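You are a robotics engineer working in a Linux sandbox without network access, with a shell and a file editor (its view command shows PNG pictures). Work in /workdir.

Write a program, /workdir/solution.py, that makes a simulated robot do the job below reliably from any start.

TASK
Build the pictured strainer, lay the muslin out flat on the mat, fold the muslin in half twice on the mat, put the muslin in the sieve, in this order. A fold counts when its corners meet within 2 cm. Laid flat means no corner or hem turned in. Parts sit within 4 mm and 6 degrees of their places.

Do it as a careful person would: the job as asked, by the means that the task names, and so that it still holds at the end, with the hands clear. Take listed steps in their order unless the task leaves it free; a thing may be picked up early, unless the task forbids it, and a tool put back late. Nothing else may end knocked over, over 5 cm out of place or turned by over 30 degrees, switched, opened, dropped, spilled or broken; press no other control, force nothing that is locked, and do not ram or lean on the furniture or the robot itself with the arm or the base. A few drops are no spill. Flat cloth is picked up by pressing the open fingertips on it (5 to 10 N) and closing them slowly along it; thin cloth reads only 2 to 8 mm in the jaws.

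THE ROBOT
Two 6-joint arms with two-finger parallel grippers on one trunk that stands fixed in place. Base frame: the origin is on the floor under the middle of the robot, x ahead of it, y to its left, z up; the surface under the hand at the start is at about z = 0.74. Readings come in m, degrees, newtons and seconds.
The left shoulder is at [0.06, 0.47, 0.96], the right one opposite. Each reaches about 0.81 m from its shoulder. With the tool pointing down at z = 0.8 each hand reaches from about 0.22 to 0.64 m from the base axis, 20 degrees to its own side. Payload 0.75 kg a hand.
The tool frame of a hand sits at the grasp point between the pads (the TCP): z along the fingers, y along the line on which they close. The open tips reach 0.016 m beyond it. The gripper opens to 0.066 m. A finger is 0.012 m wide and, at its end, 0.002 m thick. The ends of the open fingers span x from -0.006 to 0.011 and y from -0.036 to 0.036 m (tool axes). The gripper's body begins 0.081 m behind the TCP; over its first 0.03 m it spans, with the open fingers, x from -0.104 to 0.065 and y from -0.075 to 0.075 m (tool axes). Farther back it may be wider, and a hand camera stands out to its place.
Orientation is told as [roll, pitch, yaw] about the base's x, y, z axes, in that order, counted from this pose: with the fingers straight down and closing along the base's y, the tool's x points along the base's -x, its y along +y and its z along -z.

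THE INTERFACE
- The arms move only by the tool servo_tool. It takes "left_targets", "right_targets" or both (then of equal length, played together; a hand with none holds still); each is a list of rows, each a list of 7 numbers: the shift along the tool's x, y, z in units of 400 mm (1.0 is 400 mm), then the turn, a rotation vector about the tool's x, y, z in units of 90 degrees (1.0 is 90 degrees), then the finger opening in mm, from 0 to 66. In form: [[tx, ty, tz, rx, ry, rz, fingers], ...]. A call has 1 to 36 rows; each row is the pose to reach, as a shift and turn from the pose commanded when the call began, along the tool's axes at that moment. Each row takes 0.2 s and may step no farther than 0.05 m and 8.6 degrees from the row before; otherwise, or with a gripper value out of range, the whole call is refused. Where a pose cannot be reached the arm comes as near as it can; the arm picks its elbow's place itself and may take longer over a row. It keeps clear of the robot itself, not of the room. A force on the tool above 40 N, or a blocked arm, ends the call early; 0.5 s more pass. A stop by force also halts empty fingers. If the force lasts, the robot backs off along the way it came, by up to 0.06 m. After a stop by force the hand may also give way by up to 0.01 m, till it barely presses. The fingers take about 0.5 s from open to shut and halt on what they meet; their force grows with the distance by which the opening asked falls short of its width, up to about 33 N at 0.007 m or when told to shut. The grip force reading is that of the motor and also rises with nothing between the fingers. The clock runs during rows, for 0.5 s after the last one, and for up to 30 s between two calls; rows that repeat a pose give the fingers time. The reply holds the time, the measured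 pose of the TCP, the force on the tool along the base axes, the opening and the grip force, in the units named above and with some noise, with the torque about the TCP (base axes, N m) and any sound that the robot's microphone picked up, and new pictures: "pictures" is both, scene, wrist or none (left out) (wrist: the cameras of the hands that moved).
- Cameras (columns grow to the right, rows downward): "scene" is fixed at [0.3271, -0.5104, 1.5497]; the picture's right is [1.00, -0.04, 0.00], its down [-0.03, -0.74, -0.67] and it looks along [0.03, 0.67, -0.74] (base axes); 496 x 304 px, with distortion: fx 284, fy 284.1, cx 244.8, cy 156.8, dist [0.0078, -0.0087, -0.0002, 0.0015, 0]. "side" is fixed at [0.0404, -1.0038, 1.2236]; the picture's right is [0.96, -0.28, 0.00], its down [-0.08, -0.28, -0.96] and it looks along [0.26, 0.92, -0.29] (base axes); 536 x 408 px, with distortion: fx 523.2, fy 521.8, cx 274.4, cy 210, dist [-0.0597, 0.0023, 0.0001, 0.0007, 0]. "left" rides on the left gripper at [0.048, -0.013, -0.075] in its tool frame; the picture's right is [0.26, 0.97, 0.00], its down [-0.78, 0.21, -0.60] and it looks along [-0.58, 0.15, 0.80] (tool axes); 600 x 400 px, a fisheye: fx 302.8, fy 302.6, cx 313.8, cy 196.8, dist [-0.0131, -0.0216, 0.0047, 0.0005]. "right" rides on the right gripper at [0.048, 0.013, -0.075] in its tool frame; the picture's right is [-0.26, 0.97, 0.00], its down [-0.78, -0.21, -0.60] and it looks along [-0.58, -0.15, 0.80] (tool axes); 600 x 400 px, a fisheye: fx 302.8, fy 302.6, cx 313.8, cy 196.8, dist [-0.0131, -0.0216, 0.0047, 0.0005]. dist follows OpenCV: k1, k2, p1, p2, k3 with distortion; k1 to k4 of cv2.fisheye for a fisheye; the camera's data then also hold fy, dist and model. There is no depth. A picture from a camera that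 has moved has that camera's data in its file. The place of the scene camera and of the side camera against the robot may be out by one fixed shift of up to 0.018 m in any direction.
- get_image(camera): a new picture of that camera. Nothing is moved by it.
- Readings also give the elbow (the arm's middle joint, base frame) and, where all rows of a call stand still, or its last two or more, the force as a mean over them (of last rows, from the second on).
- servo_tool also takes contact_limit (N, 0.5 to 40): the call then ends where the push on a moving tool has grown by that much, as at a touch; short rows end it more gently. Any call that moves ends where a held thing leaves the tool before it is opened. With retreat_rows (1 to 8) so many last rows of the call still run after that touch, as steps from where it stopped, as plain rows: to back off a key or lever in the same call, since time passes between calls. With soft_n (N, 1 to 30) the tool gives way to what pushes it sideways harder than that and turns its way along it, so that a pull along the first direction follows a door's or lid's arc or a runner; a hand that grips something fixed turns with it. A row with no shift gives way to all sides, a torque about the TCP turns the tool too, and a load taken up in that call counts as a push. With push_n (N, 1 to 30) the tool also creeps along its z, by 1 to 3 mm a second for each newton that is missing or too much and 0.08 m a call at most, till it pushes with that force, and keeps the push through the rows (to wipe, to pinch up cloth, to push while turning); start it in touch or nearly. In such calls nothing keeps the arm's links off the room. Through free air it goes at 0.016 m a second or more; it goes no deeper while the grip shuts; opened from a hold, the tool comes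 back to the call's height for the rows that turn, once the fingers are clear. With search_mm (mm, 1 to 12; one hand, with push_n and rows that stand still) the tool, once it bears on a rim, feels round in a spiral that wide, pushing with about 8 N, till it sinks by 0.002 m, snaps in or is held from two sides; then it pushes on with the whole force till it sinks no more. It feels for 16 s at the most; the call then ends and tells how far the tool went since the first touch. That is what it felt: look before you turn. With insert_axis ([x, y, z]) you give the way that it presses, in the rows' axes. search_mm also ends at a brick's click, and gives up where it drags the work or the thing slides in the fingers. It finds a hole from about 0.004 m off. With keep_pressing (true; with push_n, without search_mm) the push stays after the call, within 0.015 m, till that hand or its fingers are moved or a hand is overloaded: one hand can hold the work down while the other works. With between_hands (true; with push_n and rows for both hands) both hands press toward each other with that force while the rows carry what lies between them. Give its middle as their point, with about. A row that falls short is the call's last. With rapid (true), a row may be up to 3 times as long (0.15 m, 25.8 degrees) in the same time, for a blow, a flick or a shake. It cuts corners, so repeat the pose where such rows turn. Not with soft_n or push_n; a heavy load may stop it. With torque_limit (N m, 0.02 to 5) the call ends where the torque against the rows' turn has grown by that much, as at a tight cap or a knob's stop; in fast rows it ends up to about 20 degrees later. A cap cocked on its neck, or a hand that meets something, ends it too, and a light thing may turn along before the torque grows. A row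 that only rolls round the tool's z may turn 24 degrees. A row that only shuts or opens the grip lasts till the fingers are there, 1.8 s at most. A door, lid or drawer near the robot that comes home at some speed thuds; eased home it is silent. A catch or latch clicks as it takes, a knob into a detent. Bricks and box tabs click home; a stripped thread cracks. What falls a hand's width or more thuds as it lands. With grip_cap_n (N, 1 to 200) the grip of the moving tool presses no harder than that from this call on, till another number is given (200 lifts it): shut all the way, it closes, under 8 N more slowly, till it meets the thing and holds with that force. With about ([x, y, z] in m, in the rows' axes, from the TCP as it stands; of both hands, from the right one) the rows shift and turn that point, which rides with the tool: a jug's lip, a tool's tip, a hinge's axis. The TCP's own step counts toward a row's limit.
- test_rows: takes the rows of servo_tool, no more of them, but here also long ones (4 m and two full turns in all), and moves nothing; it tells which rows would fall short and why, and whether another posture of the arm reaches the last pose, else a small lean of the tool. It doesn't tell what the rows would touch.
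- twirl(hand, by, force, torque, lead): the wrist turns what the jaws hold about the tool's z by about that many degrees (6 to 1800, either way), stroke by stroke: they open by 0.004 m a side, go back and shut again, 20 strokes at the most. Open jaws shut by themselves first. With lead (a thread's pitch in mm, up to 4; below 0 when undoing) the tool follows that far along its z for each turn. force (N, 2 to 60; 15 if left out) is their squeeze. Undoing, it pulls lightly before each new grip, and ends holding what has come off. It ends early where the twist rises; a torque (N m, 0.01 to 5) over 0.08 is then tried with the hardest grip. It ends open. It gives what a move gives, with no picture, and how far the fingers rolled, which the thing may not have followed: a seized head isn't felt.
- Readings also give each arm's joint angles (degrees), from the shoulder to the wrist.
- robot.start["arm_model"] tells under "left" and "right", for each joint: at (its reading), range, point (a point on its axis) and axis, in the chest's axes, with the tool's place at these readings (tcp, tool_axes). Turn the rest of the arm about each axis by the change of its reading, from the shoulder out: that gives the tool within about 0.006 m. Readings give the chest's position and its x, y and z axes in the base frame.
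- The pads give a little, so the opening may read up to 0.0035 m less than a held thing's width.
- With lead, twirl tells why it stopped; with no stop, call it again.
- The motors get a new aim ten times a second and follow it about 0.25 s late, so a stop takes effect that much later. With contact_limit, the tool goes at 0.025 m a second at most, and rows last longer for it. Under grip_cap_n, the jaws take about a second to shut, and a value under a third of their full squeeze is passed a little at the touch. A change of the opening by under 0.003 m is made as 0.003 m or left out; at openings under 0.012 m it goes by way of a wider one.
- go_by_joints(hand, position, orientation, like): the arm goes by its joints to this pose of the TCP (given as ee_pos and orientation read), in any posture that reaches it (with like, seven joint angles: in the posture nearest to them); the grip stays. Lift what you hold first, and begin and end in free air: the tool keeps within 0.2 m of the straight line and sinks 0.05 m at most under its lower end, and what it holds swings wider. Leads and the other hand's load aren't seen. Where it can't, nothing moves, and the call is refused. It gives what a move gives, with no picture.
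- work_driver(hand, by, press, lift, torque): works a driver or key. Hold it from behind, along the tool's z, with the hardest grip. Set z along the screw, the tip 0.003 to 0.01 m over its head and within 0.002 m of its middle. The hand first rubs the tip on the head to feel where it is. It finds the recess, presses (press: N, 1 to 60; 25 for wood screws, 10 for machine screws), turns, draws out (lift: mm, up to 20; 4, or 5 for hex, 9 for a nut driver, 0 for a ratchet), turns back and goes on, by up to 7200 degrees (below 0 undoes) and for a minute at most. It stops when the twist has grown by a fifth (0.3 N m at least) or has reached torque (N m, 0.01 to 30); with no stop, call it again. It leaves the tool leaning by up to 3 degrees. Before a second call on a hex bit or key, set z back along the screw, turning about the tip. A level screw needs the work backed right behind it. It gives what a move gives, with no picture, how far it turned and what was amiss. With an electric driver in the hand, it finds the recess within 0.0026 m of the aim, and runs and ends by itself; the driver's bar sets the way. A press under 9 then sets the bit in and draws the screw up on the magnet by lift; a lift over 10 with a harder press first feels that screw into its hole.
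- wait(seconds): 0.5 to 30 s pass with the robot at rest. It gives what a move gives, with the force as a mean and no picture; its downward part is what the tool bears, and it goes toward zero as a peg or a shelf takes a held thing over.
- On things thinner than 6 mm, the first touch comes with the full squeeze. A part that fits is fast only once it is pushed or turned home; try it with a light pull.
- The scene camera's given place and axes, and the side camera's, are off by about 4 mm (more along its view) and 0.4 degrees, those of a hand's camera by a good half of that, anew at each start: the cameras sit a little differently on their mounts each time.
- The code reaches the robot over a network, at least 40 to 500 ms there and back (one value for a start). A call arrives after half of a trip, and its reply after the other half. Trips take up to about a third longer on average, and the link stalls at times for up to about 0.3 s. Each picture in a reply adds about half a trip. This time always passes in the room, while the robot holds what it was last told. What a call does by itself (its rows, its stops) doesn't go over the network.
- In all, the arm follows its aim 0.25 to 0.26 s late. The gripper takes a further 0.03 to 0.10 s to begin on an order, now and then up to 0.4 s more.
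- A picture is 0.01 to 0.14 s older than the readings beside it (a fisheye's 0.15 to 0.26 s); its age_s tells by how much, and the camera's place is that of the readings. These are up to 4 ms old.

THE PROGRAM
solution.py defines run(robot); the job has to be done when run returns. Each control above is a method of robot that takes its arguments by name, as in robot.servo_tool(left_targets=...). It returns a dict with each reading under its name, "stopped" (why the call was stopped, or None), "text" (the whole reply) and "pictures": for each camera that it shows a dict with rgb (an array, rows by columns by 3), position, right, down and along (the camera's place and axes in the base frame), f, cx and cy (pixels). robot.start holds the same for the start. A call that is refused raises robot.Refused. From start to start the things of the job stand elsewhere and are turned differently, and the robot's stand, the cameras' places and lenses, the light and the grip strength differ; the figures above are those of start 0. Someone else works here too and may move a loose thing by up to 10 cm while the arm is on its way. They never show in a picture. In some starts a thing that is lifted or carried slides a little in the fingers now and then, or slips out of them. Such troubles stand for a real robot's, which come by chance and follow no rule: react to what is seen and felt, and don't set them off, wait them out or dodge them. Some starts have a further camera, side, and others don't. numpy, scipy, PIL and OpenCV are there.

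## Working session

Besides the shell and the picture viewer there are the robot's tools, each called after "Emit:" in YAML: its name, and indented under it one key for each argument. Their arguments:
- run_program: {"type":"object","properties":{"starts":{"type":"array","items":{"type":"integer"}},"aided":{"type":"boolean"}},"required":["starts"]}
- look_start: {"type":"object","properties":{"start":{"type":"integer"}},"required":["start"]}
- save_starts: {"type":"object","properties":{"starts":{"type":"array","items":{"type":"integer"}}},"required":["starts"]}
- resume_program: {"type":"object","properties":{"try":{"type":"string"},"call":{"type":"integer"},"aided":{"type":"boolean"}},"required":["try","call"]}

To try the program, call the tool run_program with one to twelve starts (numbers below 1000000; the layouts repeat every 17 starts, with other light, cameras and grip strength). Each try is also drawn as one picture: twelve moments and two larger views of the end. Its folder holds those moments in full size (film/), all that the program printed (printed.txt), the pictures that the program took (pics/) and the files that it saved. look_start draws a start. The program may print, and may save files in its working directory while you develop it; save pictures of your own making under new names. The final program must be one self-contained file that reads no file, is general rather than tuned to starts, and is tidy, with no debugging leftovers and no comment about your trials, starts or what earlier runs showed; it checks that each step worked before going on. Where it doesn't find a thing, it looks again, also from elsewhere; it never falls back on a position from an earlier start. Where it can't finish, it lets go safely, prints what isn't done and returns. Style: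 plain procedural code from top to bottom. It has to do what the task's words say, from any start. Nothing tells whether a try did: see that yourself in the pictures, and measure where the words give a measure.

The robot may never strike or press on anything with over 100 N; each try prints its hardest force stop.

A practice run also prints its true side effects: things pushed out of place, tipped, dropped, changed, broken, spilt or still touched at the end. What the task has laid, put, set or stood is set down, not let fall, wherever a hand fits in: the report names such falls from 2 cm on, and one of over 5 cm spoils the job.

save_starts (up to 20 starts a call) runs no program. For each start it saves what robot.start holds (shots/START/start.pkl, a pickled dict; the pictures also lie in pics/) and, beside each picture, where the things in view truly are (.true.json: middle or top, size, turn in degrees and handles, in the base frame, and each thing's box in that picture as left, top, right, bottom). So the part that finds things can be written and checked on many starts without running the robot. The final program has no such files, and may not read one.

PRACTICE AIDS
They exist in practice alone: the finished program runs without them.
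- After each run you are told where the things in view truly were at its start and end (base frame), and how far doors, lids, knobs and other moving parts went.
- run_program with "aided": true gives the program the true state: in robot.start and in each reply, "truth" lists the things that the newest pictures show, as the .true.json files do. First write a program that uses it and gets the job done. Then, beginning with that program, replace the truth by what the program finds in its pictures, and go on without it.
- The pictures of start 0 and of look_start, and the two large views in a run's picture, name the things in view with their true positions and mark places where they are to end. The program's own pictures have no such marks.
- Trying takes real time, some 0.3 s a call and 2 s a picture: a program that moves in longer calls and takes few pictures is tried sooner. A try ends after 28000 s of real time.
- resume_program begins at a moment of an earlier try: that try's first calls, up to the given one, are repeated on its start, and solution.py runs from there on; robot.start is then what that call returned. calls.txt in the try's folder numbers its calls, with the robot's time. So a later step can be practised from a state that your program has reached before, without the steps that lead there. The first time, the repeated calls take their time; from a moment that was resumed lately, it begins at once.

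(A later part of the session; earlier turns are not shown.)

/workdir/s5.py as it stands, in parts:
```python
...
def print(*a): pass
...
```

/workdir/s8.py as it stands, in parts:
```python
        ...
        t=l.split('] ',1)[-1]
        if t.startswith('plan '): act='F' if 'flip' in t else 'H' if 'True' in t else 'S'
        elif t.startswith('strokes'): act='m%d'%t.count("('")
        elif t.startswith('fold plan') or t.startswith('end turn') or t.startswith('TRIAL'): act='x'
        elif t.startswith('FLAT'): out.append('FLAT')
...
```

```bash
cd /workdir; for k in 17 18 19 21 22 23 25 26 27 28; do grep -E "\] F1 before" runs/039_start$k/log.txt | cut -c12-60; done; for k in 21 22 23 26 27 28; do echo "== $k"; grep -E "\] (F1 (sm|dr|seen|rel)|F2|VAR|turn |overlaps|dragged|zone|FOLD|stopped|PROBE)" runs/039_start$k/log.txt | sed 's/np.float64//g; s/array//g' | grep -v -E "F1 before|pinched" | awk -v k=$k 'k==22||k==27||k==28||NR>7' | python3 -c "
import sys,re
for l in sys.stdin:
    l=re.sub(r'(-?\d+\.\d{3,})',lambda m:'%.0f'%float(m.group(1)) if abs(float(m.group(1)))>.2 else m.group(1),l[12:]); l=re.sub(r' +lower moved.*','',l); print(re.sub(r' +',' ',l).rstrip()[:120])
"; done
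```

```text
 F1 before    -242   1  3 | -245  -2  1  lower mo
 F1 before    -242  -6  1 | -234 -13 15  lower mo
 F1 before    -236 -11  1 | -242  -9  1  lower mo
 F1 before    -237   3  1 | -243   1  7  lower mo
 F1 before    -244   4  1 | -234   6  6  lower mo
 F1 before    -243   3  1 | -227  -8 13  lower mo
 F1 before    -230  -0 -3 | -238  -5  6  lower mo
 F1 before    -234   2  1 | -238  -6  1  lower mo
 F1 before    -238  -2  7 | -227  38  1  lower mo
 F1 before    -235  -7  1 | -236  -6  1  lower mo
== 21
dragged right [12 -0.1901 -0. ] [-4 2 -0.073 ] [-0.3 4.2 3.5]
F1 dragged 1 5 6 | 35 -5 -3
dragged left [32 -4 -0. ] [-0 -1 -0.0462] [-1. -2.6 3.1]
F1 dragged 3 12 6 | -0 5 1
F1 seen 3 12 6 | -0 5 1
overlaps seen [13 -0.0149] reckoned [27 -3] out [2 8] miss 0.0083
dragged right [ 10 -9 -0. ] [-1 1 0.0195] [-0.4 0.8 1.8]
F1 dragged -8 7 7 | 0 0 3
dragged left [-6 -6 -0. ] [ 1 -0.1961 0.0154] [1.1 0.7 5.1]
F1 dragged -8 7 7 | 5 -6 2
F1 seen -8 7 7 | 5 -6 2
overlaps seen [0 3] reckoned [ 3 -3] out [6 1] miss 0.0045
FOLD1 True
VAR2 0.04 (-0.008, 0.024, 0.024) 0.0
F2 before U2 -6 5 2 | U1-234 -6 7 | L1-241 2 1 | spread 241 planar 241
turn ('left', (-0.008, 0.024, 0.024), 0.0, (0.18), ([ 4., -11., -10.]))
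F2 lifted U2 -6 4 2 | U1-183 -10 72 | L1-189 -11 74 | spread 202 planar 189
zone 320 0
F2 down U2 -1 3 2 | U1 -32 -11 23 | L1 -39 -14 27 | spread 49 planar 42
F2 released U2 -1 3 2 | U1 -29 -3 96 | L1 -37 -5103 | spread 108 planar 37
F2 smoothed U2 -1 3 3 | U1 -50 -32 18 | L1 -83 -27 11 | spread 88 planar 87
F2 seen U2 -1 3 3 | U1 -50 -32 18 | L1 -83 -27 11 | spread 88 planar 87
overlaps seen [-0 8] reckoned [33 60 ] out [ 4 -2] miss 0.0071
dragged left [ 3 -7 -0. ] [ 2 0.33 -0.0902] [-2.3 2.6 4.3]
F2 dragged U2 0 0 4 | U1 -53 -37 18 | L1 -84 -29 12 | spread 90 planar 89
F2 seen U2 0 0 4 | U1 -53 -37 18 | L1 -84 -29 12 | spread 90 planar 89
overlaps seen [0.0274 1] reckoned [34 55] out [1 1] miss 0.007
FOLD2 False
PROBE 0.07 [ 47 -53 4] [-2.4 3.3 4.7] 0.072
PROBE 0.04 [ 28 -31 4] [-4.1 3.5 3.2] 0.048
PROBE 0.02 [ 15 -17 3] [-0.8 0.9 0.5] 0.032
PROBE 0.01 [ 8 -8 2 ] [-2.3 1.9 6.2] 0.024
PROBE -0.015 [-8 10 1] [-2.3 2.8 8.7] 0.005
F2 probed U2 0 0 3 | U1 -50 -36 18 | L1 -85 -27 13 | spread 89 planar 89
F2 hanging U2 -1 4 82 | U1 6 8 71 | L1 6 36 89 | spread 37 planar 36
F2 down U2 6 7 0 | U1 33 14 1 | L1 17 35 6 | spread 40 planar 39
F2 end U2 6 7 1 | U1 33 14 1 | L1 16 34 6 | spread 38 planar 38
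F2 end U2 6 7 1 | U1 33 14 1 | L1 16 34 6 | spread 38 planar 38
== 22
stopped: stopped in row 7 (left hand): the held thing left the tool; the commanded pose is now the measured one
stopped: stopped in row 4 (left hand): the held thing left the tool; the commanded pose is now the measured one
stopped: stopped in row 5 (right hand): the held thing left the tool; the commanded pose is now the measured one
VAR1 0.3 0.03
turn ('left', (-0.007, 0.021, 0.021), 0.0, (0.09), ([ -0., 3., -82.])) ('right', (-0.007, 0.021, 0.021), 0.25, (0.3), ([
F1 released -9 13 10 | -8 7 6
F1 smoothed -8 16 9 | 3 7 5
F1 smoothed 15 8 11 | 3 7 4
F1 seen 15 8 11 | 3 7 4
overlaps seen [14 8] reckoned [13 25] out [1 1] miss 0.0056
dragged right [12 2 -0. ] [-1 1 -0.0754] [0.1 2.3 8. ]
F1 dragged 5 6 12 | 3 6 5
F1 seen 5 6 12 | 3 6 5
overlaps seen [ 6 12] reckoned [ 10 27] out [2 1] miss 0.0069
dragged left [ 10 3 -0. ] [-1 -1 -0] [-1. -0.1 8.7]
F1 dragged 5 7 13 | 1 6 5
F1 seen 5 7 13 | 1 6 5
overlaps seen [4 8] reckoned [ 6 19] out [2 0] miss 0.0085
FOLD1 True
VAR2 0.04 (-0.008, 0.024, 0.024) 0.03
F2 before U2 -7 5 13 | U1-241 -4 5 | L1-235 -5 0 | spread 241 planar 241
turn ('left', (-0.008, 0.024, 0.024), 0.0, (-0.31), ([-6., -1., 9.]))
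F2 lifted U2 -10 7 12 | U1-195 -1 64 | L1-190 -6 55 | spread 204 planar 195
zone 319 0
F2 down U2 -9 7 10 | U1 -28 8 12 | L1 -34 -2 6 | spread 34 planar 34
F2 released U2 -7 10 10 | U1 -4 5 17 | L1 -18 -4 14 | spread 22 planar 18
F2 smoothed U2 -6 12 6 | U1 5 10 13 | L1 -3 2 15 | spread 17 planar 14
F2 seen U2 -6 12 6 | U1 5 10 13 | L1 -3 2 15 | spread 17 planar 14
overlaps seen [17 10] reckoned [29 28] out [-3 5] miss 0.0062
dragged right [ 2 16 -0. ] [ 1 -2 -0.0009] [-1.9 -3. 2.4]
F2 dragged U2 -8 2 7 | U1 2 -2 15 | L1 -10 -9 15 | spread 19 planar 14
dragged right [ 3 9 -0. ] [ 1 -1 -0.0314] [ 0.4 -0.9 5.2]
F2 dragged U2 -8 1 9 | U1 -1 -3 15 | L1 -17 -9 15 | spread 24 planar 19
F2 seen U2 -8 1 9 | U1 -1 -3 15 | L1 -17 -9 15 | spread 24 planar 19
overlaps seen [-1 4] reckoned [-2 31] out [ 6 -9] miss 0.0037
dragged right [-6 -5 0. ] [ 0.0477 -0 -1] [2.4 4. 1.1]
F2 dragged U2 -7 2 8 | U1 -1 -0 16 | L1 -15 -5 14 | spread 21 planar 16
dragged right [-7 1 -0. ] [ 1 -1 -0.1352] [2.3 1.8 4.2]
F2 dragged U2 -8 3 7 | U1 -3 5 16 | L1 -17 -1 14 | spread 21 planar 17
F2 seen U2 -8 3 7 | U1 -3 5 16 | L1 -17 -1 14 | spread 21 planar 17
overlaps seen [3 3] reckoned [ 7 26] out [ 5 -2] miss 0.0043
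FOLD2 True
PROBE 0.07 [43.79 55 2] [0.5 0.9 4.9] 0.074
PROBE 0.04 [26 33 2.62 ] [0.2 0.1 4.8] 0.055
PROBE 0.02 [14 17 3] [ 1.9 0.6 12.3] 0.04
PROBE 0.01 [7 9 3] [-0.2 -0.1 8.1] 0.032
PROBE -0.015 [ -8 -11 -0] [-1.3 -1.6 12.4] 0.013
F2 probed U2 -8 3 7 | U1 -3 2 14 | L1 -16 -5 12 | spread 20 planar 17
F2 hanging U2 46 -28 17 | U1 66 -27 1 | L1 5 14 88 | spread 114 planar 74
F2 down U2 38 -33 21 | U1 46 -18 -3 | L1 -14 8 6 | spread 67 planar 66
F2 end U2 37 -33 21 | U1 45 -18 -3 | L1 -14 8 6 | spread 67 planar 65
F2 end U2 37 -33 21 | U1 45 -18 -3 | L1 -14 8 6 | spread 67 planar 65
== 23
dragged right [-4 -5 -0. ] [ 0.0178 -0 -0 ] [2.4 3.3 5.3]
F1 dragged 4 -4 11 | -37 -18 10
dragged left [-9 -5 -0. ] [-0 1 0.1627] [-0.8 0.8 1.3]
F1 dragged 5 -4 11 | -29 -21 11
F1 seen 5 -4 11 | -29 -21 11
overlaps seen [ 0.0036 -7] reckoned [11 37 ] out [-0.1769 7] miss 0.0049
dragged right [-2 -7 -0. ] [-1 1 -1] [1.6 4.8 4.3]
F1 dragged 3 -7 10 | -30 -21 11
dragged left [-9 -7 -0. ] [ 0 -0.083 0] [-1. 1.9 0.1]
F1 dragged 2 -7 10 | -27 -21 12
F1 seen 2 -7 10 | -27 -21 12
overlaps seen [ 1 -7] reckoned [ 10 39] out [3 7] miss 0.0031
FOLD1 False
VAR2 0.022 (-0.008, 0.036, 0.036) 0.0
F2 before U2 -21 -28 12 | U1-252 0 10 | L1-245 -2 1 | spread 252 planar 252
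turn ('left', (-0.008, 0.036, 0.036), 0.0, (0.11), ([ 5., -10., -4.]))
F2 lifted U2 -23 -33 12 | U1-192 3 54 | L1-178 -5 60 | spread 199 planar 192
zone 318 0
F2 down U2 -21 -17 15 | U1 -55 -3 12 | L1 -40 -9 18 | spread 56 planar 55
F2 released U2 -23 -15 15 | U1 -53 -2 36 | L1 -46 -9 26 | spread 62 planar 53
F2 smoothed U2 -8 -3 16 | U1 -9 18 40 | L1 -39 11 19 | spread 44 planar 41
F2 seen U2 -8 -3 16 | U1 -9 18 40 | L1 -39 11 19 | spread 44 planar 41
overlaps seen [-2 2] reckoned [17 34 ] out [21 -4] miss 0.0055
dragged left [21 3 0. ] [-1 -0 -1] [-0.6 -1.7 0.5]
F2 dragged U2 1 -9 9 | U1 7 3 34 | L1 -34 1 17 | spread 44 planar 41
dragged left [21 -1 -0. ] [-1 -1 0 ] [-0.8 0.1 2.2]
F2 dragged U2 4 -30 9 | U1 10 -22 35 | L1 -31 -14 17 | spread 45 planar 41
F2 seen U2 4 -30 9 | U1 10 -22 35 | L1 -31 -14 17 | spread 45 planar 41
overlaps seen [6 1] reckoned [24 23] out [1 3] miss 0.0046
FOLD2 False
PROBE 0.07 [ 43 -57 4] [0.5 1.1 2.2] 0.069
PROBE 0.04 [ 24 -33 6 ] [ 0.8 -2.5 9.7] 0.046
PROBE 0.02 [ 13 -16 4] [-0.5 1.9 6.6] 0.03
PROBE 0.01 [ 6 -8 4] [-0.9 2. 4.3] 0.022
PROBE -0.015 [-9 11 1] [-0.4 -0.1 7.9] 0.002
F2 probed U2 4 -33 5 | U1 20 -21 9 | L1 -32 -12 24 | spread 54 planar 52
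F2 hanging U2 -80 -16 1 | U1 55 -99 18 | L1 40 -11106 | spread 160 planar 159
F2 down U2 -94 -19 1 | U1 40-108 12 | L1 -24 -19 31 | spread 161 planar 161
F2 end U2 -94 -19 1 | U1 40-108 12 | L1 -23 -18 30 | spread 161 planar 161
F2 end U2 -94 -19 1 | U1 40-108 12 | L1 -23 -18 30 | spread 161 planar 161
== 26
dragged right [30 -1 -0. ] [-2 1 -0] [-0.3 2.4 3.4]
F1 dragged -6 10 13 | 27 -15 11
dragged left [29 -1 -0. ] [-2 -1 0.1192] [-1.5 -0.3 4.8]
F1 dragged -5 18 12 | 0 -5 14
F1 seen -5 18 12 | 0 -5 14
overlaps seen [ 10 10] reckoned [14 13] out [0.1831 2] miss 0.0087
dragged right [ 8 -3 -0. ] [-4 2 -0.0238] [-0.3 3.1 4.2]
F1 dragged -8 17 13 | 1 -5 14
dragged left [ 8 -3 -0. ] [-1 -0 -0] [-1.3 0.6 3.6]
F1 dragged -8 18 12 | -3 -5 13
F1 seen -8 18 12 | -3 -5 13
overlaps seen [7 6] reckoned [12 3] out [-0 3] miss 0.0078
FOLD1 True
VAR2 0.04 (-0.008, 0.036, 0.036) 0.03
F2 before U2 -18 -8 12 | U1-236 3 13 | L1-241 5 8 | spread 241 planar 241
turn ('left', (-0.008, 0.036, 0.036), 0.5, (0.46), ([ 3., -21., 25.]))
F2 lifted U2 -23 -6 13 | U1-175 -17 78 | L1-175 -14 70 | spread 191 planar 176
zone 321 0
F2 down U2 -21 -4 13 | U1 -38 -18 28 | L1 -42 -18 22 | spread 49 planar 46
F2 released U2 -23 -5 10 | U1 -15 -4 10 | L1 -26 -7 12 | spread 27 planar 27
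F2 smoothed U2 -9 3 6 | U1 3 6 7 | L1 16 6 9 | spread 25 planar 25
F2 seen U2 -9 3 6 | U1 3 6 7 | L1 16 6 9 | spread 25 planar 25
overlaps seen [ 7 19] reckoned [42 34] out [ 3 -1] miss 0.0057
dragged right [-3 6 -0. ] [ 2 -3 0] [-3.4 -5. 1.1]
F2 dragged U2 -10 3 6 | U1 3 6 7 | L1 10 7 9 | spread 20 planar 20
dragged right [-2 17 -0. ] [ 2 -2 0] [-2. -5.2 1.4]
F2 dragged U2 -12 3 5 | U1 -4 11 9 | L1 -7 17 8 | spread 19 planar 18
F2 seen U2 -12 3 5 | U1 -4 11 9 | L1 -7 17 8 | spread 19 planar 18
overlaps seen [6 8] reckoned [22 19] out [4 3] miss 0.0062
FOLD2 True
PROBE 0.07 [57 42 2] [0.1 0.5 4.8] 0.069
PROBE 0.04 [32 25 3] [0.7 0.8 4. ] 0.049
PROBE 0.02 [16 12 2] [1.1 1.1 6.9] 0.035
PROBE 0.01 [8 7 2] [0.4 1. 8.8] 0.028
PROBE -0.015 [-11 -9 -0] [1.5 2.1 7.4] 0.01
F2 probed U2 -11 3 5 | U1 -4 12 6 | L1 -7 17 6 | spread 19 planar 18
F2 hanging U2 6 1 77 | U1 19 20 90 | L1 31 12 95 | spread 44 planar 34
F2 down U2 -7 -1 8 | U1 -16 27 1 | L1 -19 24 2 | spread 31 planar 31
F2 end U2 -7 -1 8 | U1 -15 27 1 | L1 -18 24 2 | spread 30 planar 30
F2 end U2 -7 -1 8 | U1 -15 27 1 | L1 -18 24 2 | spread 30 planar 30
== 27
stopped: stopped in row 5 (right hand): the held thing left the tool; the commanded pose is now the measured one
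VAR1 0.0 0.0
turn ('left', (-0.007, 0.021, 0.021), 0.0, (0.0), ([ -5., 3., -90.])) ('right', (-0.007, 0.021, 0.021), 0.0, (0.0), ([ 0
F1 released -26 -4 92 | -15 10 10
F1 smoothed 2 -29 10 | -9 2 8
F1 smoothed -12 -26 13 | -18 3 8
F1 seen -12 -26 13 | -18 3 8
overlaps seen [-3 32 ] reckoned [ -9 118] out [30 9 ] miss 0.0106
dragged right [-9 21 0. ] [ 3 -0.0142 0.1656] [1.1 0.2 3.6]
F1 dragged -10 -10 13 | -17 4 8
dragged left [33 19 -0. ] [-4 -3 -0.0935] [-4.3 -0.3 3.3]
F1 dragged -7 -10 14 | -39 3 7
F1 seen -7 -10 14 | -39 3 7
overlaps seen [-1 26] reckoned [-9 94 ] out [13 18] miss 0.0087
dragged right [-11 -4 -0. ] [ 2 -0.0179 0.1801] [2. 0.1 2.5]
F1 dragged -1 -9 18 | -39 3 7
dragged left [24 -6 -0. ] [-1 -0 -0] [-1.2 0.4 3.5]
F1 dragged -0 -7 18 | -56 -1 6
F1 seen -0 -7 18 | -56 -1 6
overlaps seen [ 3 26] reckoned [ 6 80] out [13 22] miss 0.0085
FOLD1 False
VAR2 0.04 (-0.008, 0.036, 0.036) 0.0
F2 before U2 7 1 18 | U1-200 -93 6 | L1-209 -38 1 | spread 218 planar 218
turn ('left', (-0.008, 0.036, 0.036), 0.25, (0.18), ([ -3., -11., 13.]))
F2 lifted U2 6 3 17 | U1-177 -80 38 | L1-177 -17 48 | spread 194 planar 193
zone 319 0
F2 down U2 6 2 17 | U1 -83 -72 9 | L1 -57 -5 7 | spread 110 planar 109
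F2 released U2 6 2 17 | U1 -84 -72 9 | L1 -61 0 8 | spread 110 planar 110
F2 smoothed U2 17 13 5 | U1 -77 -68 7 | L1 -8 28 19 | spread 117 planar 117
F2 seen U2 17 13 5 | U1 -77 -68 7 | L1 -8 28 19 | spread 117 planar 117
overlaps seen [17 20] reckoned [59 28] out [12 16] miss 0.0094
dragged right [ 4 16 -0. ] [ 2 -1 0] [0.6 1.4 0.8]
F2 dragged U2 13 10 7 | U1 -88 -74 4 | L1 -22 19 21 | spread 124 planar 124
dragged right [ 4 19 -0. ] [ 2 -1 0.0181] [ 0.6 -0.9 2.9]
F2 dragged U2 12 9 8 | U1 -89 -76 5 | L1 -40 16 20 | spread 124 planar 124
F2 seen U2 12 9 8 | U1 -89 -76 5 | L1 -40 16 20 | spread 124 planar 124
overlaps seen [14 20] reckoned [33 9] out [14 -1] miss 0.0103
dragged right [-14 10 -0. ] [ 1 -1 -1] [0.7 0.3 0.1]
F2 dragged U2 12 9 9 | U1 -91 -76 4 | L1 -32 22 19 | spread 126 planar 126
dragged right [-14 16 -0. ] [ 3 -1 -0] [1.1 0.8 2. ]
F2 dragged U2 -1 24 7 | U1 -95 -70 5 | L1 -50 34 18 | spread 125 planar 125
F2 seen U2 -1 24 7 | U1 -95 -70 5 | L1 -50 34 18 | spread 125 planar 125
overlaps seen [12 6] reckoned [ 36 -32] out [ 0.1042 17] miss 0.0119
FOLD2 False
PROBE 0.07 [51 49 3] [-0.2 0.5 5.2] 0.05
PROBE 0.04 [32 28 3] [0.6 0.6 1.5] 0.032
PROBE 0.02 [16 15 2] [ 0. -0.2 4.1] 0.02
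PROBE 0.01 [10 8 2] [0.1 0.1 3.3] 0.014
PROBE -0.015 [ -9 -11 0.0386] [1.1 0.5 8.7] -0.001
F2 probed U2 -1 24 6 | U1 -95 -70 5 | L1 -49 36 17 | spread 125 planar 125
F2 hanging U2 3 33 81 | U1 -5 -48173 | L1 20 43120 | spread 123 planar 92
F2 down U2 -5 26 5 | U1 -74 -63 8 | L1 -30 34 17 | spread 106 planar 106
F2 end U2 -5 24 6 | U1 -83 -66 8 | L1 -27 33 18 | spread 112 planar 112
F2 end U2 -5 24 6 | U1 -83 -66 8 | L1 -27 33 18 | spread 112 planar 112
== 28
VAR1 0.3 0.03
turn ('left', (-0.007, 0.021, 0.021), 0.0, (0.3), ([-10., 3., -87.])) ('right', (-0.007, 0.021, 0.021), 0.25, (0.23), ([
F1 released -10 -6 13 | -5 -14 14
F1 smoothed -5 -9 11 | 15 -12 10
F1 smoothed 23 -14 9 | 20 -14 9
F1 seen 23 -14 9 | 20 -14 9
overlaps seen [22 26] reckoned [31 26] out [3 3] miss 0.0062
dragged right [20 1 -0. ] [-1 -0 0] [-1. 0.7 1.6]
F1 dragged 3 -20 7 | 19 -17 10
dragged left [24 1 -0. ] [-1 -0.0495 0 ] [ 1.7 -1.5 1. ]
F1 dragged 7 -12 7 | -4 -8 14
F1 seen 7 -12 7 | -4 -8 14
overlaps seen [6 6] reckoned [19 6] out [4 2] miss 0.0037
FOLD1 True
VAR2 0.04 (-0.008, 0.036, 0.036) 0.03
F2 before U2 12 7 7 | U1-225 -2 14 | L1-233 1 5 | spread 244 planar 244
turn ('left', (-0.008, 0.036, 0.036), 0.0, (-0.24), ([-6., -0., 3.]))
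F2 lifted U2 5 13 9 | U1-167 -4 79 | L1-176 7 69 | spread 191 planar 181
zone 318 0
F2 down U2 4 13 12 | U1 -31 -2 31 | L1 -38 10 23 | spread 45 planar 42
F2 released U2 6 14 6 | U1 6 7 9 | L1 -1 8 18 | spread 20 planar 15
F2 smoothed U2 15 17 2 | U1 18 13 0 | L1 28 16 10 | spread 34 planar 32
F2 seen U2 15 17 2 | U1 18 13 0 | L1 28 16 10 | spread 34 planar 32
overlaps seen [ 2 34] reckoned [53 35] out [2 1] miss 0.0083
dragged right [-2 32 -0. ] [ 2 -1 0.0718] [1.8 0.2 2.7]
F2 dragged U2 8 17 2 | U1 9 15 3 | L1 -5 18 7 | spread 20 planar 18
F2 seen U2 8 17 2 | U1 9 15 3 | L1 -5 18 7 | spread 20 planar 18
overlaps seen [8 5] reckoned [19 4] out [2 4] miss 0.0066
FOLD2 True
PROBE 0.07 [47 52 3] [ 0.5 -0.4 5.8] 0.058
PROBE 0.04 [29 30 3] [-0.5 0.2 7.4] 0.037
PROBE 0.02 [16 16 3] [-1.2 -1.6 7.8] 0.023
PROBE 0.01 [9 9 3] [0.5 0.4 7.3] 0.016
PROBE -0.015 [ -9 -11 0] [-2.3 -2. 9.3] -0.001
F2 probed U2 8 18 3 | U1 10 18 4 | L1 -4 18 7 | spread 21 planar 20
F2 hanging U2 15 13 70 | U1 16 8 67 | L1 21 11 85 | spread 25 planar 23
F2 down U2 20 10 1 | U1 29 6 1 | L1 18 10 6 | spread 29 planar 29
F2 end U2 20 10 1 | U1 30 5 1 | L1 18 10 6 | spread 30 planar 30
F2 end U2 20 10 1 | U1 30 5 1 | L1 18 10 6 | spread 30 planar 30
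```

```bash
cd /workdir; sed -i "s/elif t.startswith('fold plan')/elif t.startswith('VAR1'): break\n        elif t.startswith('drag '): act+=str(int(float(t.split()[1])*100))\n        elif t.startswith('fold plan')/; s/act='F' if 'flip' in t else 'H' if 'True' in t else 'S'/act=('H' if 'True' in t else 'S')+('+' if float(t.split()[3])>0 else '-')+('r' if abs(float(t.split()[4]))>.8 else '')/" s8.py; python3 s8.py 039; grep -h -E "\] (pressed|lifted)" runs/039_start*/log.txt | python3 -c "
import sys,re,collections
st=[];R=collections.defaultdict(list)
for l in sys.stdin:
    if 'pressed' in l: st.append((l.split('pressed ')[1].split()[0],re.search(r'\((.*?)\) \[',l).group(1).replace('np.float64','')))
    else:
        v=eval(l.split('lifted ')[1])
        for s,o in zip(st,v): R[s].append(o)
        st=[]
for k,v in sorted(R.items()): print(k,len(v),'empty',sum(o<.0008 for o in v))
"
```

```text
17 D:20 | D:39 | H-7:44 | S+3:98/94 g22 e68 z5 | H-7:104/99 g2 e2 z10 | FLAT
18 D:21 | D:42 | S-7:103/99 g6 e14 z15 | FLAT
19 D:20 | D:33 | H-7:83 | H-r7:98/93 g16 e36 z1 | m3:90/85 g35 e42 z1 | H+3:103/97 g16 e20 z18 | m1:104/98 g6 e2 z13 | FLAT
20 D:21 | D:31 | S-0:41 | H-7:44 | S+0:40 | H-7:44 | H+0:47 | H-:50 | H-:50 | H-7:80
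21 D:21 | D:38 | S-0:46 | H+5:98/92 g21 e51 z14 | H-r7:94/88 g25 e58 z12 | H+5:105/99 g4 e4 z7 | FLAT
22 D:21 | D:29 | S-0:66 | H+r0:96/89 g17 e19 z10 | H-7:101/95 g5 e17 z13 | m1:101/95 g4 e16 z13 | H-r0:105/99 g2 e4 z10 | H+0:39 | S+r3:79 | H-r7:104/98 g3 e7 z6 | FLAT
23 D:21 | D:36 | S-7:104/100 g12 e23 z13 | m1:103/98 g6 e19 z13 | FLAT
24 D:21 | D:33 | H-0:49 | S+5:97/92 g40 e78 z2 | H-r7:103/97 g34 e57 z8 | H-r0:103/97 g8 e14 z9 | H-r7:101/95 g15 e25 z11 | m1:103/99 g6 e8 z11 | H+5:92/87 g24 e59 z9 | H-r0:103/97 g14 e17 z14 | H-r0:102/98 g12 e25 z13 | D:38
25 D:22 | D:27 | S+0:29 | S-7:47 | S+0:37 | S-:41 | S+0:41 | S-0:95/89 g35 e62 z10 | H+0:99/94 g12 e19 z7 | m3:98/93 g13 e12 z6
26 D:19 | D:33 | S+0:30 | S-0:44 | H-0:55 | H+5:95/90 g30 e53 z2 | H-7:102/97 g16 e23 z15 | m3:101/97 g18 e30 z14 | H-r7:104/98 g10 e13 z15 | m2:102/97 g6 e9 z11 | FLAT
27 D:20 | D:41 | H-7:43 | S+0:81 | H+0:84 | H-7:103/98 g12 e25 z7 | m1:102/97 g18 e43 z8 | H+0:32 | S+r0:30 | H+0:76 | H-7:96/90 g24 e51 z10
28 D:21 | D:26 | S-0:50 | S+5:76 | H-r7:100/95 g17 e26 z4 | H+5:102/96 g21 e53 z5 | H-7:105/99 g6 e7 z6 | FLAT
('left', '-0.001, 0.055, 0.027') 3 empty 0
('left', '-0.007, 0.021, 0.021') 61 empty 5
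('left', '-0.008, 0.024, 0.024') 9 empty 0
('left', '-0.008, 0.036, 0.036') 5 empty 0
('left', '-0.009, 0.035, 0.035') 5 empty 1
('left', '0.006, 0.048, 0.027') 11 empty 3
('right', '(0.018000000000000002), (0.06), (0.039)') 3 empty 0
('right', '(0.024), (0.066), (0.045)') 1 empty 0
('right', '-0.001, 0.055, 0.027') 2 empty 1
('right', '-0.007, 0.021, 0.021') 69 empty 9
('right', '-0.009, 0.035, 0.035') 9 empty 1
('right', '0.006, 0.048, 0.027') 10 empty 2
```

```bash
cd /workdir && wc -l src/*.py && cat src/60_cloth.py src/63_pinch.py
```

```text
    99 src/10_geom.py
   262 src/20_arm.py
   175 src/30_vision.py
   104 src/35_filter.py
   161 src/40_space.py
    51 src/45_map.py
   130 src/50_things.py
   145 src/52_find.py
   279 src/55_build.py
   175 src/60_cloth.py
   141 src/63_pinch.py
   232 src/65_handle.py
   193 src/70_fold.py
    21 src/80_main.py
  2168 total


# ---------------------------------------------------------------- seeing the muslin

SIDE = 0.24


def cloth_cells(w, view):
    """Which cells show muslin in this view, and which can be judged at all."""
    colour, seen = overhead(without_surroundings(w, view), MAT_TOP + 0.001)
    mat = place_of(w, "mat")
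    on_mat, off_mat = covered(mat, MAT_HALF - 0.005, MAT_HALF - 0.005), ~covered(mat, MAT_HALF + 0.005, MAT_HALF + 0.005)
    red, blueness = colour[..., 0], colour[..., 2] - colour[..., 0]
    if (seen & off_mat).sum() < 200:
        blue, table_red = 60.0, 180.0
    else:
        blue = np.percentile(blueness[seen & off_mat], 65)
        table_red = np.median(red[seen & off_mat & (blueness > 0.6 * blue)])
    dark = table_red / 1.36
    if (seen & on_mat).sum() > 2000:
        dark = min(np.percentile(red[seen & on_mat], 15) * 1.05, dark * 1.15)
    white = np.percentile(red[seen], 99.5) if seen.any() else 255.0
    pale = blueness < 0.42 * blue
    bright = red > dark + max(0.4 * (white - dark), 0.2 * dark)
    cloth = np.where(on_mat, bright, pale & np.where(off_mat, red > 0.6 * dark, bright))
    arm = cv2.dilate((red < 0.6 * dark).astype(np.uint8), disc(2)) > 0
    beside = MAP_XY[..., 1] < w["cloth_limit"]
    return cloth, seen & ~arm & beside & (on_mat | (table_red < 232) & (MAP_XY[..., 0] > TABLE_EDGE))


def find_cloth(w, views):
    """The muslin's outline as all these views agree on it, or None."""
    votes = [cloth_cells(w, view) for view in views]
    judged = np.any([seen for _, seen in votes], 0)
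    mask = tidy(np.all([cloth | ~seen for cloth, seen in votes], 0) & judged)
    for area, points in patches(mask):
        cells = tuple(np.round((points - MAP_START) / CELL).astype(int).T)
        cut = cv2.dilate(np.pad(~judged, 1, constant_values=True).astype(np.uint8), disc(3))[1:-1, 1:-1][cells] > 0
        if 0.08 < area / SIDE ** 2 < 1.25 and cut.mean() < 0.45 and np.ptp(points, axis=0).max() < 1.6 * SIDE:
            return {"outline": evenly(points), "share": area / SIDE ** 2, "cut": points[cut],
                    "middle": np.r_[middle_of(points), MAT_TOP]}
    return None


def middle_of(points):
    moments = cv2.moments(points.astype(np.float32))
    return np.array([moments["m10"], moments["m01"]]) / moments["m00"]


def evenly(points, step=0.002):
    """A closed outline, smoothed and cut into equal steps."""
    points = sum(np.roll(points, k, 0) for k in (-1, 0, 1)) / 3
    closed = np.vstack([points, points[:1]])
    length = np.r_[0, np.cumsum(np.linalg.norm(np.diff(closed, axis=0), axis=1))]
    return np.stack([np.interp(np.arange(0, length[-1], step), length, closed[:, k]) for k in (0, 1)], 1)


def fit_line(points):
    """A point on the best line, its direction along the points' order, and their scatter about it."""
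    middle = points.mean(0)
    _, sizes, axes = np.linalg.svd(points - middle, full_matrices=False)
    return middle, axes[0] * np.sign(axes[0] @ (points[-1] - points[0])), sizes[1] / np.sqrt(len(points))


def cross2(a, b):
    return a[..., 0] * b[..., 1] - a[..., 1] * b[..., 0]


def jutting_points(cloth):
    """The places where the outline juts out, each with the way into the cloth and how much it is like a true corner."""
    outline, found = cloth["outline"], []
    before, after = unit(outline - np.roll(outline, 9, 0)), unit(np.roll(outline, -9, 0) - outline)
    turn = np.arctan2(cross2(before, after), (before * after).sum(1))
    for k in np.flatnonzero((turn > 0.45) & (turn >= np.max([np.roll(turn, k) for k in range(-9, 10)], 0))):
        if len(cloth["cut"]) and np.linalg.norm(cloth["cut"] - outline[k], axis=1).min() < 0.008:
            continue
        _, first, rough_first = fit_line(np.roll(outline, -k, 0)[-20:-2])
        _, second, rough_second = fit_line(np.roll(outline, -k, 0)[3:21])
        angle = np.arctan2(cross2(first, second), first @ second)
        likeness = np.exp(-((angle - np.pi / 2) / 0.4) ** 2 - (max(rough_first, rough_second) / 0.003) ** 2
                          - (max(angle - turn[k], 0) / 0.5) ** 2)
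        found.append({"point": np.r_[outline[k], MAT_TOP], "inward": bearing(after[k] - before[k] + second - first),
                      "turn": turn[k], "likeness": likeness, "index": k})
    return found


def four_sides(cloth):
    """The corners of the four-sided figure that fits the outline best, counter-clockwise, and the outline's worst miss."""
    outline = cloth["outline"]
    corners = cv2.boxPoints(cv2.minAreaRect(outline.astype(np.float32))).astype(float)
    corners = corners if cross2(corners[1] - corners[0], corners[2] - corners[1]) > 0 else corners[::-1]
    for _ in range(2):
        sides = np.roll(corners, -1, 0) - corners
        depth = cross2(unit(sides), outline[:, None] - corners)
        along = ((outline[:, None] - corners) * sides).sum(2) / (sides ** 2).sum(1)
        lines = []
        for k in range(4):
            own = (np.abs(depth).argmin(1) == k) & (np.abs(along[:, k] - 0.5) < 0.4)
            if own.sum() < 8:
                return corners, 1.0
            lines.append(fit_line(outline[own][np.argsort(along[own, k])])[:2])
        corners = np.array([a + u * cross2(b - a, v) / cross2(u, v) for (a, u), (b, v) in zip(lines[-1:] + lines, lines)])
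    depth = cross2(unit(np.roll(corners, -1, 0) - corners), outline[:, None] - corners)
    missing = np.linalg.norm(outline[:, None] - corners, axis=2).min(0)
    return corners, max(np.abs(depth.min(1)).max(), 0.7 * missing.max())


def corner_gaps(cloth):
    """The corners of the whole square that fits the outline best, and how far the outline falls short of each."""
    corners = four_sides(cloth)[0]
    spokes = ((corners - corners.mean(0)) @ [1, 1j] * (-1j) ** np.arange(4)).sum()
    ideal = (SIDE + 0.002) / np.sqrt(2) * spokes / abs(spokes) * 1j ** np.arange(4)
    ideal = corners.mean(0) + np.c_[ideal.real, ideal.imag]
    return ideal, np.array([max(-depth_in(cloth, corner), 0.0) for corner in ideal])


def side_lengths(corners):
    return np.linalg.norm(np.roll(corners, -1, 0) - corners, axis=1)


def depth_in(cloth, point):
    """How far a point lies inside the muslin's outline."""
    return cv2.pointPolygonTest(1000 * cloth["outline"].astype(np.float32), (1000 * point[0], 1000 * point[1]), True) / 1000


def on_mat_by(w, point):
    """How far a point lies inside the mat's edge."""
    return MAT_HALF - np.abs(apply(inv(place_of(w, "mat")), [point[0], point[1], MAT_TOP])[:2]).max()


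def has_folds(cloth, count):
    """Whether the outline is that of the muslin lying flat, or truly folded in half once or twice."""
    corners, miss = four_sides(cloth)
    sides = np.sort(side_lengths(corners))
    if count == 0:
        return cloth["share"] > 0.98 and corner_gaps(cloth)[1].max() < 0.007 and sides[0] > SIDE - 0.01
    over = sides - (SIDE / 2, SIDE / 2, SIDE / count, SIDE / count)
    return miss < 0.012 and over.min() > -0.016 and over.max() < 0.016


def look_at_cloth(w, target):
    """Find the muslin near the target, with both cameras if both hands reach there."""
    views, mat_seen = [], on_mat_by(w, target) < 0
    loosen(w, "mat", 0.004, 0.025)
    for turn, distance in ((1.75, 0.42), (0.2, 0.38), (-1.0, 0.38)):
        poses = {hand: watch_pose(w, hand, target, -SIDES[hand] * turn, distance, 0.42 if turn > 1 else 0.0) for hand in HANDS}
        if turn < 1 or target[1] < -0.15 or poses["left"] is None:
            poses["left"] = park(w, "left")
        if poses["right"] is None:
            poses["right"] = park(w, "right")
        new = watch(w, poses)
        views += new
        mat_seen = any([observe(w, view, "mat", mat_shape) for view in new]) or mat_seen
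        if not mat_seen and len(views) > 1:
            mat_seen = locate(w, "mat", views, MAT_TOP, 0.0004)
        cloth = find_cloth(w, views)
        if cloth is not None and len(cloth["cut"]) < 8:
            break
        if cloth is not None:
            target = cloth["middle"]
    return cloth


def search_cloth(w):
    """Find the muslin: on the mat or where the hands last left it, else anywhere on the free part of the table."""
    mat = place_of(w, "mat")[:3, 3]
    beside = [np.r_[x, y, MAT_TOP] for x, y in ((0.52, -0.22), (0.34, -0.26), (0.46, -0.46), (0.6, 0.02))]
    first = [mat] if w["on_mat"] else []
    for target in first + beside + [mat]:
        cloth = look_at_cloth(w, target)
        if cloth is not None:
            w["on_mat"] = on_mat_by(w, cloth["middle"]) > -0.04
            print("seen", round(cloth["share"], 3), four_sides(cloth)[1], side_lengths(four_sides(cloth)[0]), "gaps", (corner_gaps(cloth)[1] * 1e3).round(), len(cloth["cut"])); cloth_state(w, "seen")  # DEV
            return cloth
    raise GiveUp("cannot find the muslin")


# ---------------------------------------------------------------- pinching the muslin
# A style tells where the outer and the inner finger start and where they meet, counted inward from the muslin's edge.
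# A scoop sweeps the outer finger along the mat against the inner one, and takes all layers by a short tab;
# a ridge has both fingers on the cloth, and gathers its top layer alone.

SCOOP, WIDE_SCOOP, RIDGE = (-0.007, 0.021, 0.021), (-0.009, 0.035, 0.035), (0.006, 0.048, 0.027)
PINCH_PUSH, SCOOP_TILT, HEM_INSET = 7.0, 0.06, 0.008


def level_pose(w, hand, spot, yaw, tilt):
    """The most upright pose with both fingertips on the spot, tipped by the rotation vector `tilt`, and its cost; or None."""
    for pitch in sorted(np.radians(np.arange(-50, 51, 5)), key=abs):
        T = raised(at_tip(rot(tilt) @ tool_axes(yaw, pitch), spot), 0.006 * abs(np.sin(pitch)))
        if fits(w, hand, T, 0.006) and fits(w, hand, raised(T, 0.04), 0.006):
            return (pitch / 0.6) ** 2 + 0.1 * wrap(yaw - outward(w, hand, spot)) ** 2, T
    return None


def grasps_at(w, hand, edge, way, style):
    """The ways for a hand to pinch in this style from the edge point inward along `way`: its poses open and shut."""
    outer, inner, meet = style
    spot = edge + (outer + inner) / 2 * way
    spot[2] = (MAT_TOP if on_mat_by(w, edge + inner * way) > 0 else TABLE) + 0.001
    level = (on_mat_by(w, edge + outer * way) > 0) == (spot[2] > MAT_TOP)
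    tilt = np.cross(way, UP) * (0.0 if outer > 0 else SCOOP_TILT if level else SCOOP_TILT / 2)
    return [{"cost": cost, "way": way, "style": style, "pose": T, "held": shifted(T, (meet - (outer + inner) / 2) * way)}
            for cost, T in filter(None, (level_pose(w, hand, spot, bearing(way) + flip, tilt) for flip in (-np.pi / 2, np.pi / 2)))]


def closing_pose(grasp, opening):
    return between(grasp["held"], grasp["pose"], opening / opening_for(grasp))


def on_one_level(w, edge, way, style):
    """Whether the mat's edge leaves the fingers free to close in this style."""
    outer, inner = (on_mat_by(w, edge + far * way) for far in style[:2])
    return max(outer, inner) < -0.006 or inner > 0.006 and outer > (0.001 if style[0] > 0 else -0.016)


def edge_grasps(w, hand, cloth, point, way, style):
    """The ways for a hand to pinch the muslin's edge near a point, closing along `way`."""
    for aside in sorted(np.arange(-0.024, 0.025, 0.002), key=abs):
        track = [point + aside * np.cross(UP, way) + far * way for far in np.arange(-0.01, 0.02, 0.001)]
        edge = next((spot for spot in track if depth_in(cloth, spot) > 0.0005), None)
        if edge is None or depth_in(cloth, edge + style[1] * way) < HEM_INSET:
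            continue
        for extra, own in enumerate([style] + [tuple(np.add(RIDGE, deeper)) for deeper in np.arange(0.0, 0.035, 0.006)]):
            if on_one_level(w, edge, way, own):
                return [dict(grasp, cost=grasp["cost"] + 20 * abs(aside) + 0.6 * extra + (extra > 0))
                        for grasp in grasps_at(w, hand, edge, way, own)]
        break
    return []


def widened(grasp):
    """The grasp to try where this one came up empty."""
    outer, inner, meet = grasp["style"]
    style = WIDE_SCOOP if outer < 0 else (outer - 0.007, inner + 0.007, meet)
    return dict(grasp, style=style, pose=shifted(grasp["pose"], (style[0] + style[1] - outer - inner) / 2 * grasp["way"]),
                held=shifted(grasp["held"], (style[2] - meet) * grasp["way"]))


def opening_for(grasp):
    return 1000 * (grasp["style"][1] - grasp["style"][0])


def holds_cloth(w, hand):
    return w[hand]["opening"] > 0.0008


def close_on_cloth(w, grasps):
    """Press the open fingertips down, close them slowly, and lift a little."""
    touch_down(w, {hand: grasp["pose"] for hand, grasp in grasps.items()})
    press(w, PINCH_PUSH, {hand: [opening_for(grasp)] for hand, grasp in grasps.items()})
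    for h, g in grasps.items(): print('pressed', h, g["style"], miss_of(w, h, g["pose"], TIP) * 1e3, w[h]['force'], np.degrees(split_turn(w[h], g["pose"])).round())  # DEV
    goals, grips = {}, {}
    for hand, grasp in grasps.items():
        grips[hand] = [*np.linspace(opening_for(grasp), 13.0, 6), 0.0, 0.0, 0.0]
        sunk = miss_of(w, hand, grasp["pose"], TIP)[2]
        goals[hand] = [raised(closing_pose(grasp, grip), sunk) for grip in grips[hand][1:7]]
    if not move_hands(w, goals, step=0.012, grip=grips, forces=dict.fromkeys(grasps, -PINCH_PUSH * UP)):
        press(w, PINCH_PUSH, dict.fromkeys(grasps, [0.0] * 2))
    for h, g in grasps.items(): print('shut', h, w[h]['opening'], miss_of(w, h, g["held"], TIP) * 1e3, w[h]['force'])  # DEV
    for _ in range(3):
        if move_hands(w, {hand: [raised(grasp["held"], 0.025)] for hand, grasp in grasps.items()}, step=0.012, grip=0.0):
            break
    print('lifted', [w[h]['opening'] for h in grasps])  # DEV
    regain_aims(w, grasps)


def come_over(w, poses, grips):
    """Bring these hands down to just above their poses, with the other one out of the way."""
    for hand in HANDS:
        if hand not in poses and np.linalg.norm(miss_of(w, hand, park(w, hand))) > 0.03:
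            travel(w, {hand: park(w, hand)})
    travel(w, {hand: raised(T, 0.08) for hand, T in poses.items()}, {hand: [raised(T, 0.014)] for hand, T in poses.items()},
           grip=grips, learn=True)


def pinch(w, grasps):
    """Take the muslin with these grasps, widening those that come up empty; tell whether all hands hold it."""
    come_over(w, {hand: grasp["pose"] for hand, grasp in grasps.items()},
              {hand: [opening_for(grasp)] for hand, grasp in grasps.items()})
    close_on_cloth(w, grasps)
    empty = {hand: widened(grasp) for hand, grasp in grasps.items() if not holds_cloth(w, hand)}
    if empty and clearance(w, {hand: grasp["pose"] for hand, grasp in empty.items()}) > 0:
        grasps.update(empty)
        move_hands(w, {hand: [raised(grasp["pose"], 0.016)] for hand, grasp in empty.items()},
                   grip={hand: [opening_for(grasp)] for hand, grasp in empty.items()})
        close_on_cloth(w, empty)
    if all(holds_cloth(w, hand) for hand in grasps):
        return True
    move_hands(w, {hand: [raised(grasp["held"], 0.003)] for hand, grasp in grasps.items()}, step=0.012)
    let_go(w, {hand: -grasp["way"] for hand, grasp in grasps.items()})
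    return False


def carry(w, routes, step):
    """Take the muslin along the routes; if it slips, go on with what is still held. Tell whether it all arrived."""
    if not move_hands(w, routes, step=step) and any(holds_cloth(w, hand) for hand in routes):
        regain_aims(w, routes)
        move_hands(w, {hand: route[-1:] for hand, route in routes.items()}, step=step)
    return all(holds_cloth(w, hand) for hand in routes)


def let_go(w, aways, stroke=0.03, force=0.0, poses=None):
    """Open the fingers and stroke them off the muslin, each hand its own way, so that the tab it held lies down."""
    poses = poses or {hand: tool(w, hand) for hand in aways}
    set_grips(w, aways, 16.0)
    ends = {}
    for hand, away in aways.items():
        steps = [shifted(poses[hand], share * stroke * away) for share in (1.0, 0.75, 0.5, 0.25, 0.0)]
        ends[hand] = next((T for T in steps if fits(w, hand, T, 0.002)), steps[-1])
    for goals, options in (({hand: [T] for hand, T in ends.items()}, {"step": 0.008, "forces": dict.fromkeys(ends, -force * UP)}),
                           ({hand: [raised(T, 0.07)] for hand, T in ends.items()}, {})):
        for _ in range(3):
            if move_hands(w, goals, grip=16.0, **options):
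                break
        print("stroked", *[(h, miss_of(w, h, goals[h][0], TIP) * 1e3, w[h]["force"]) for h in goals]) if options else 0  # DEV
```

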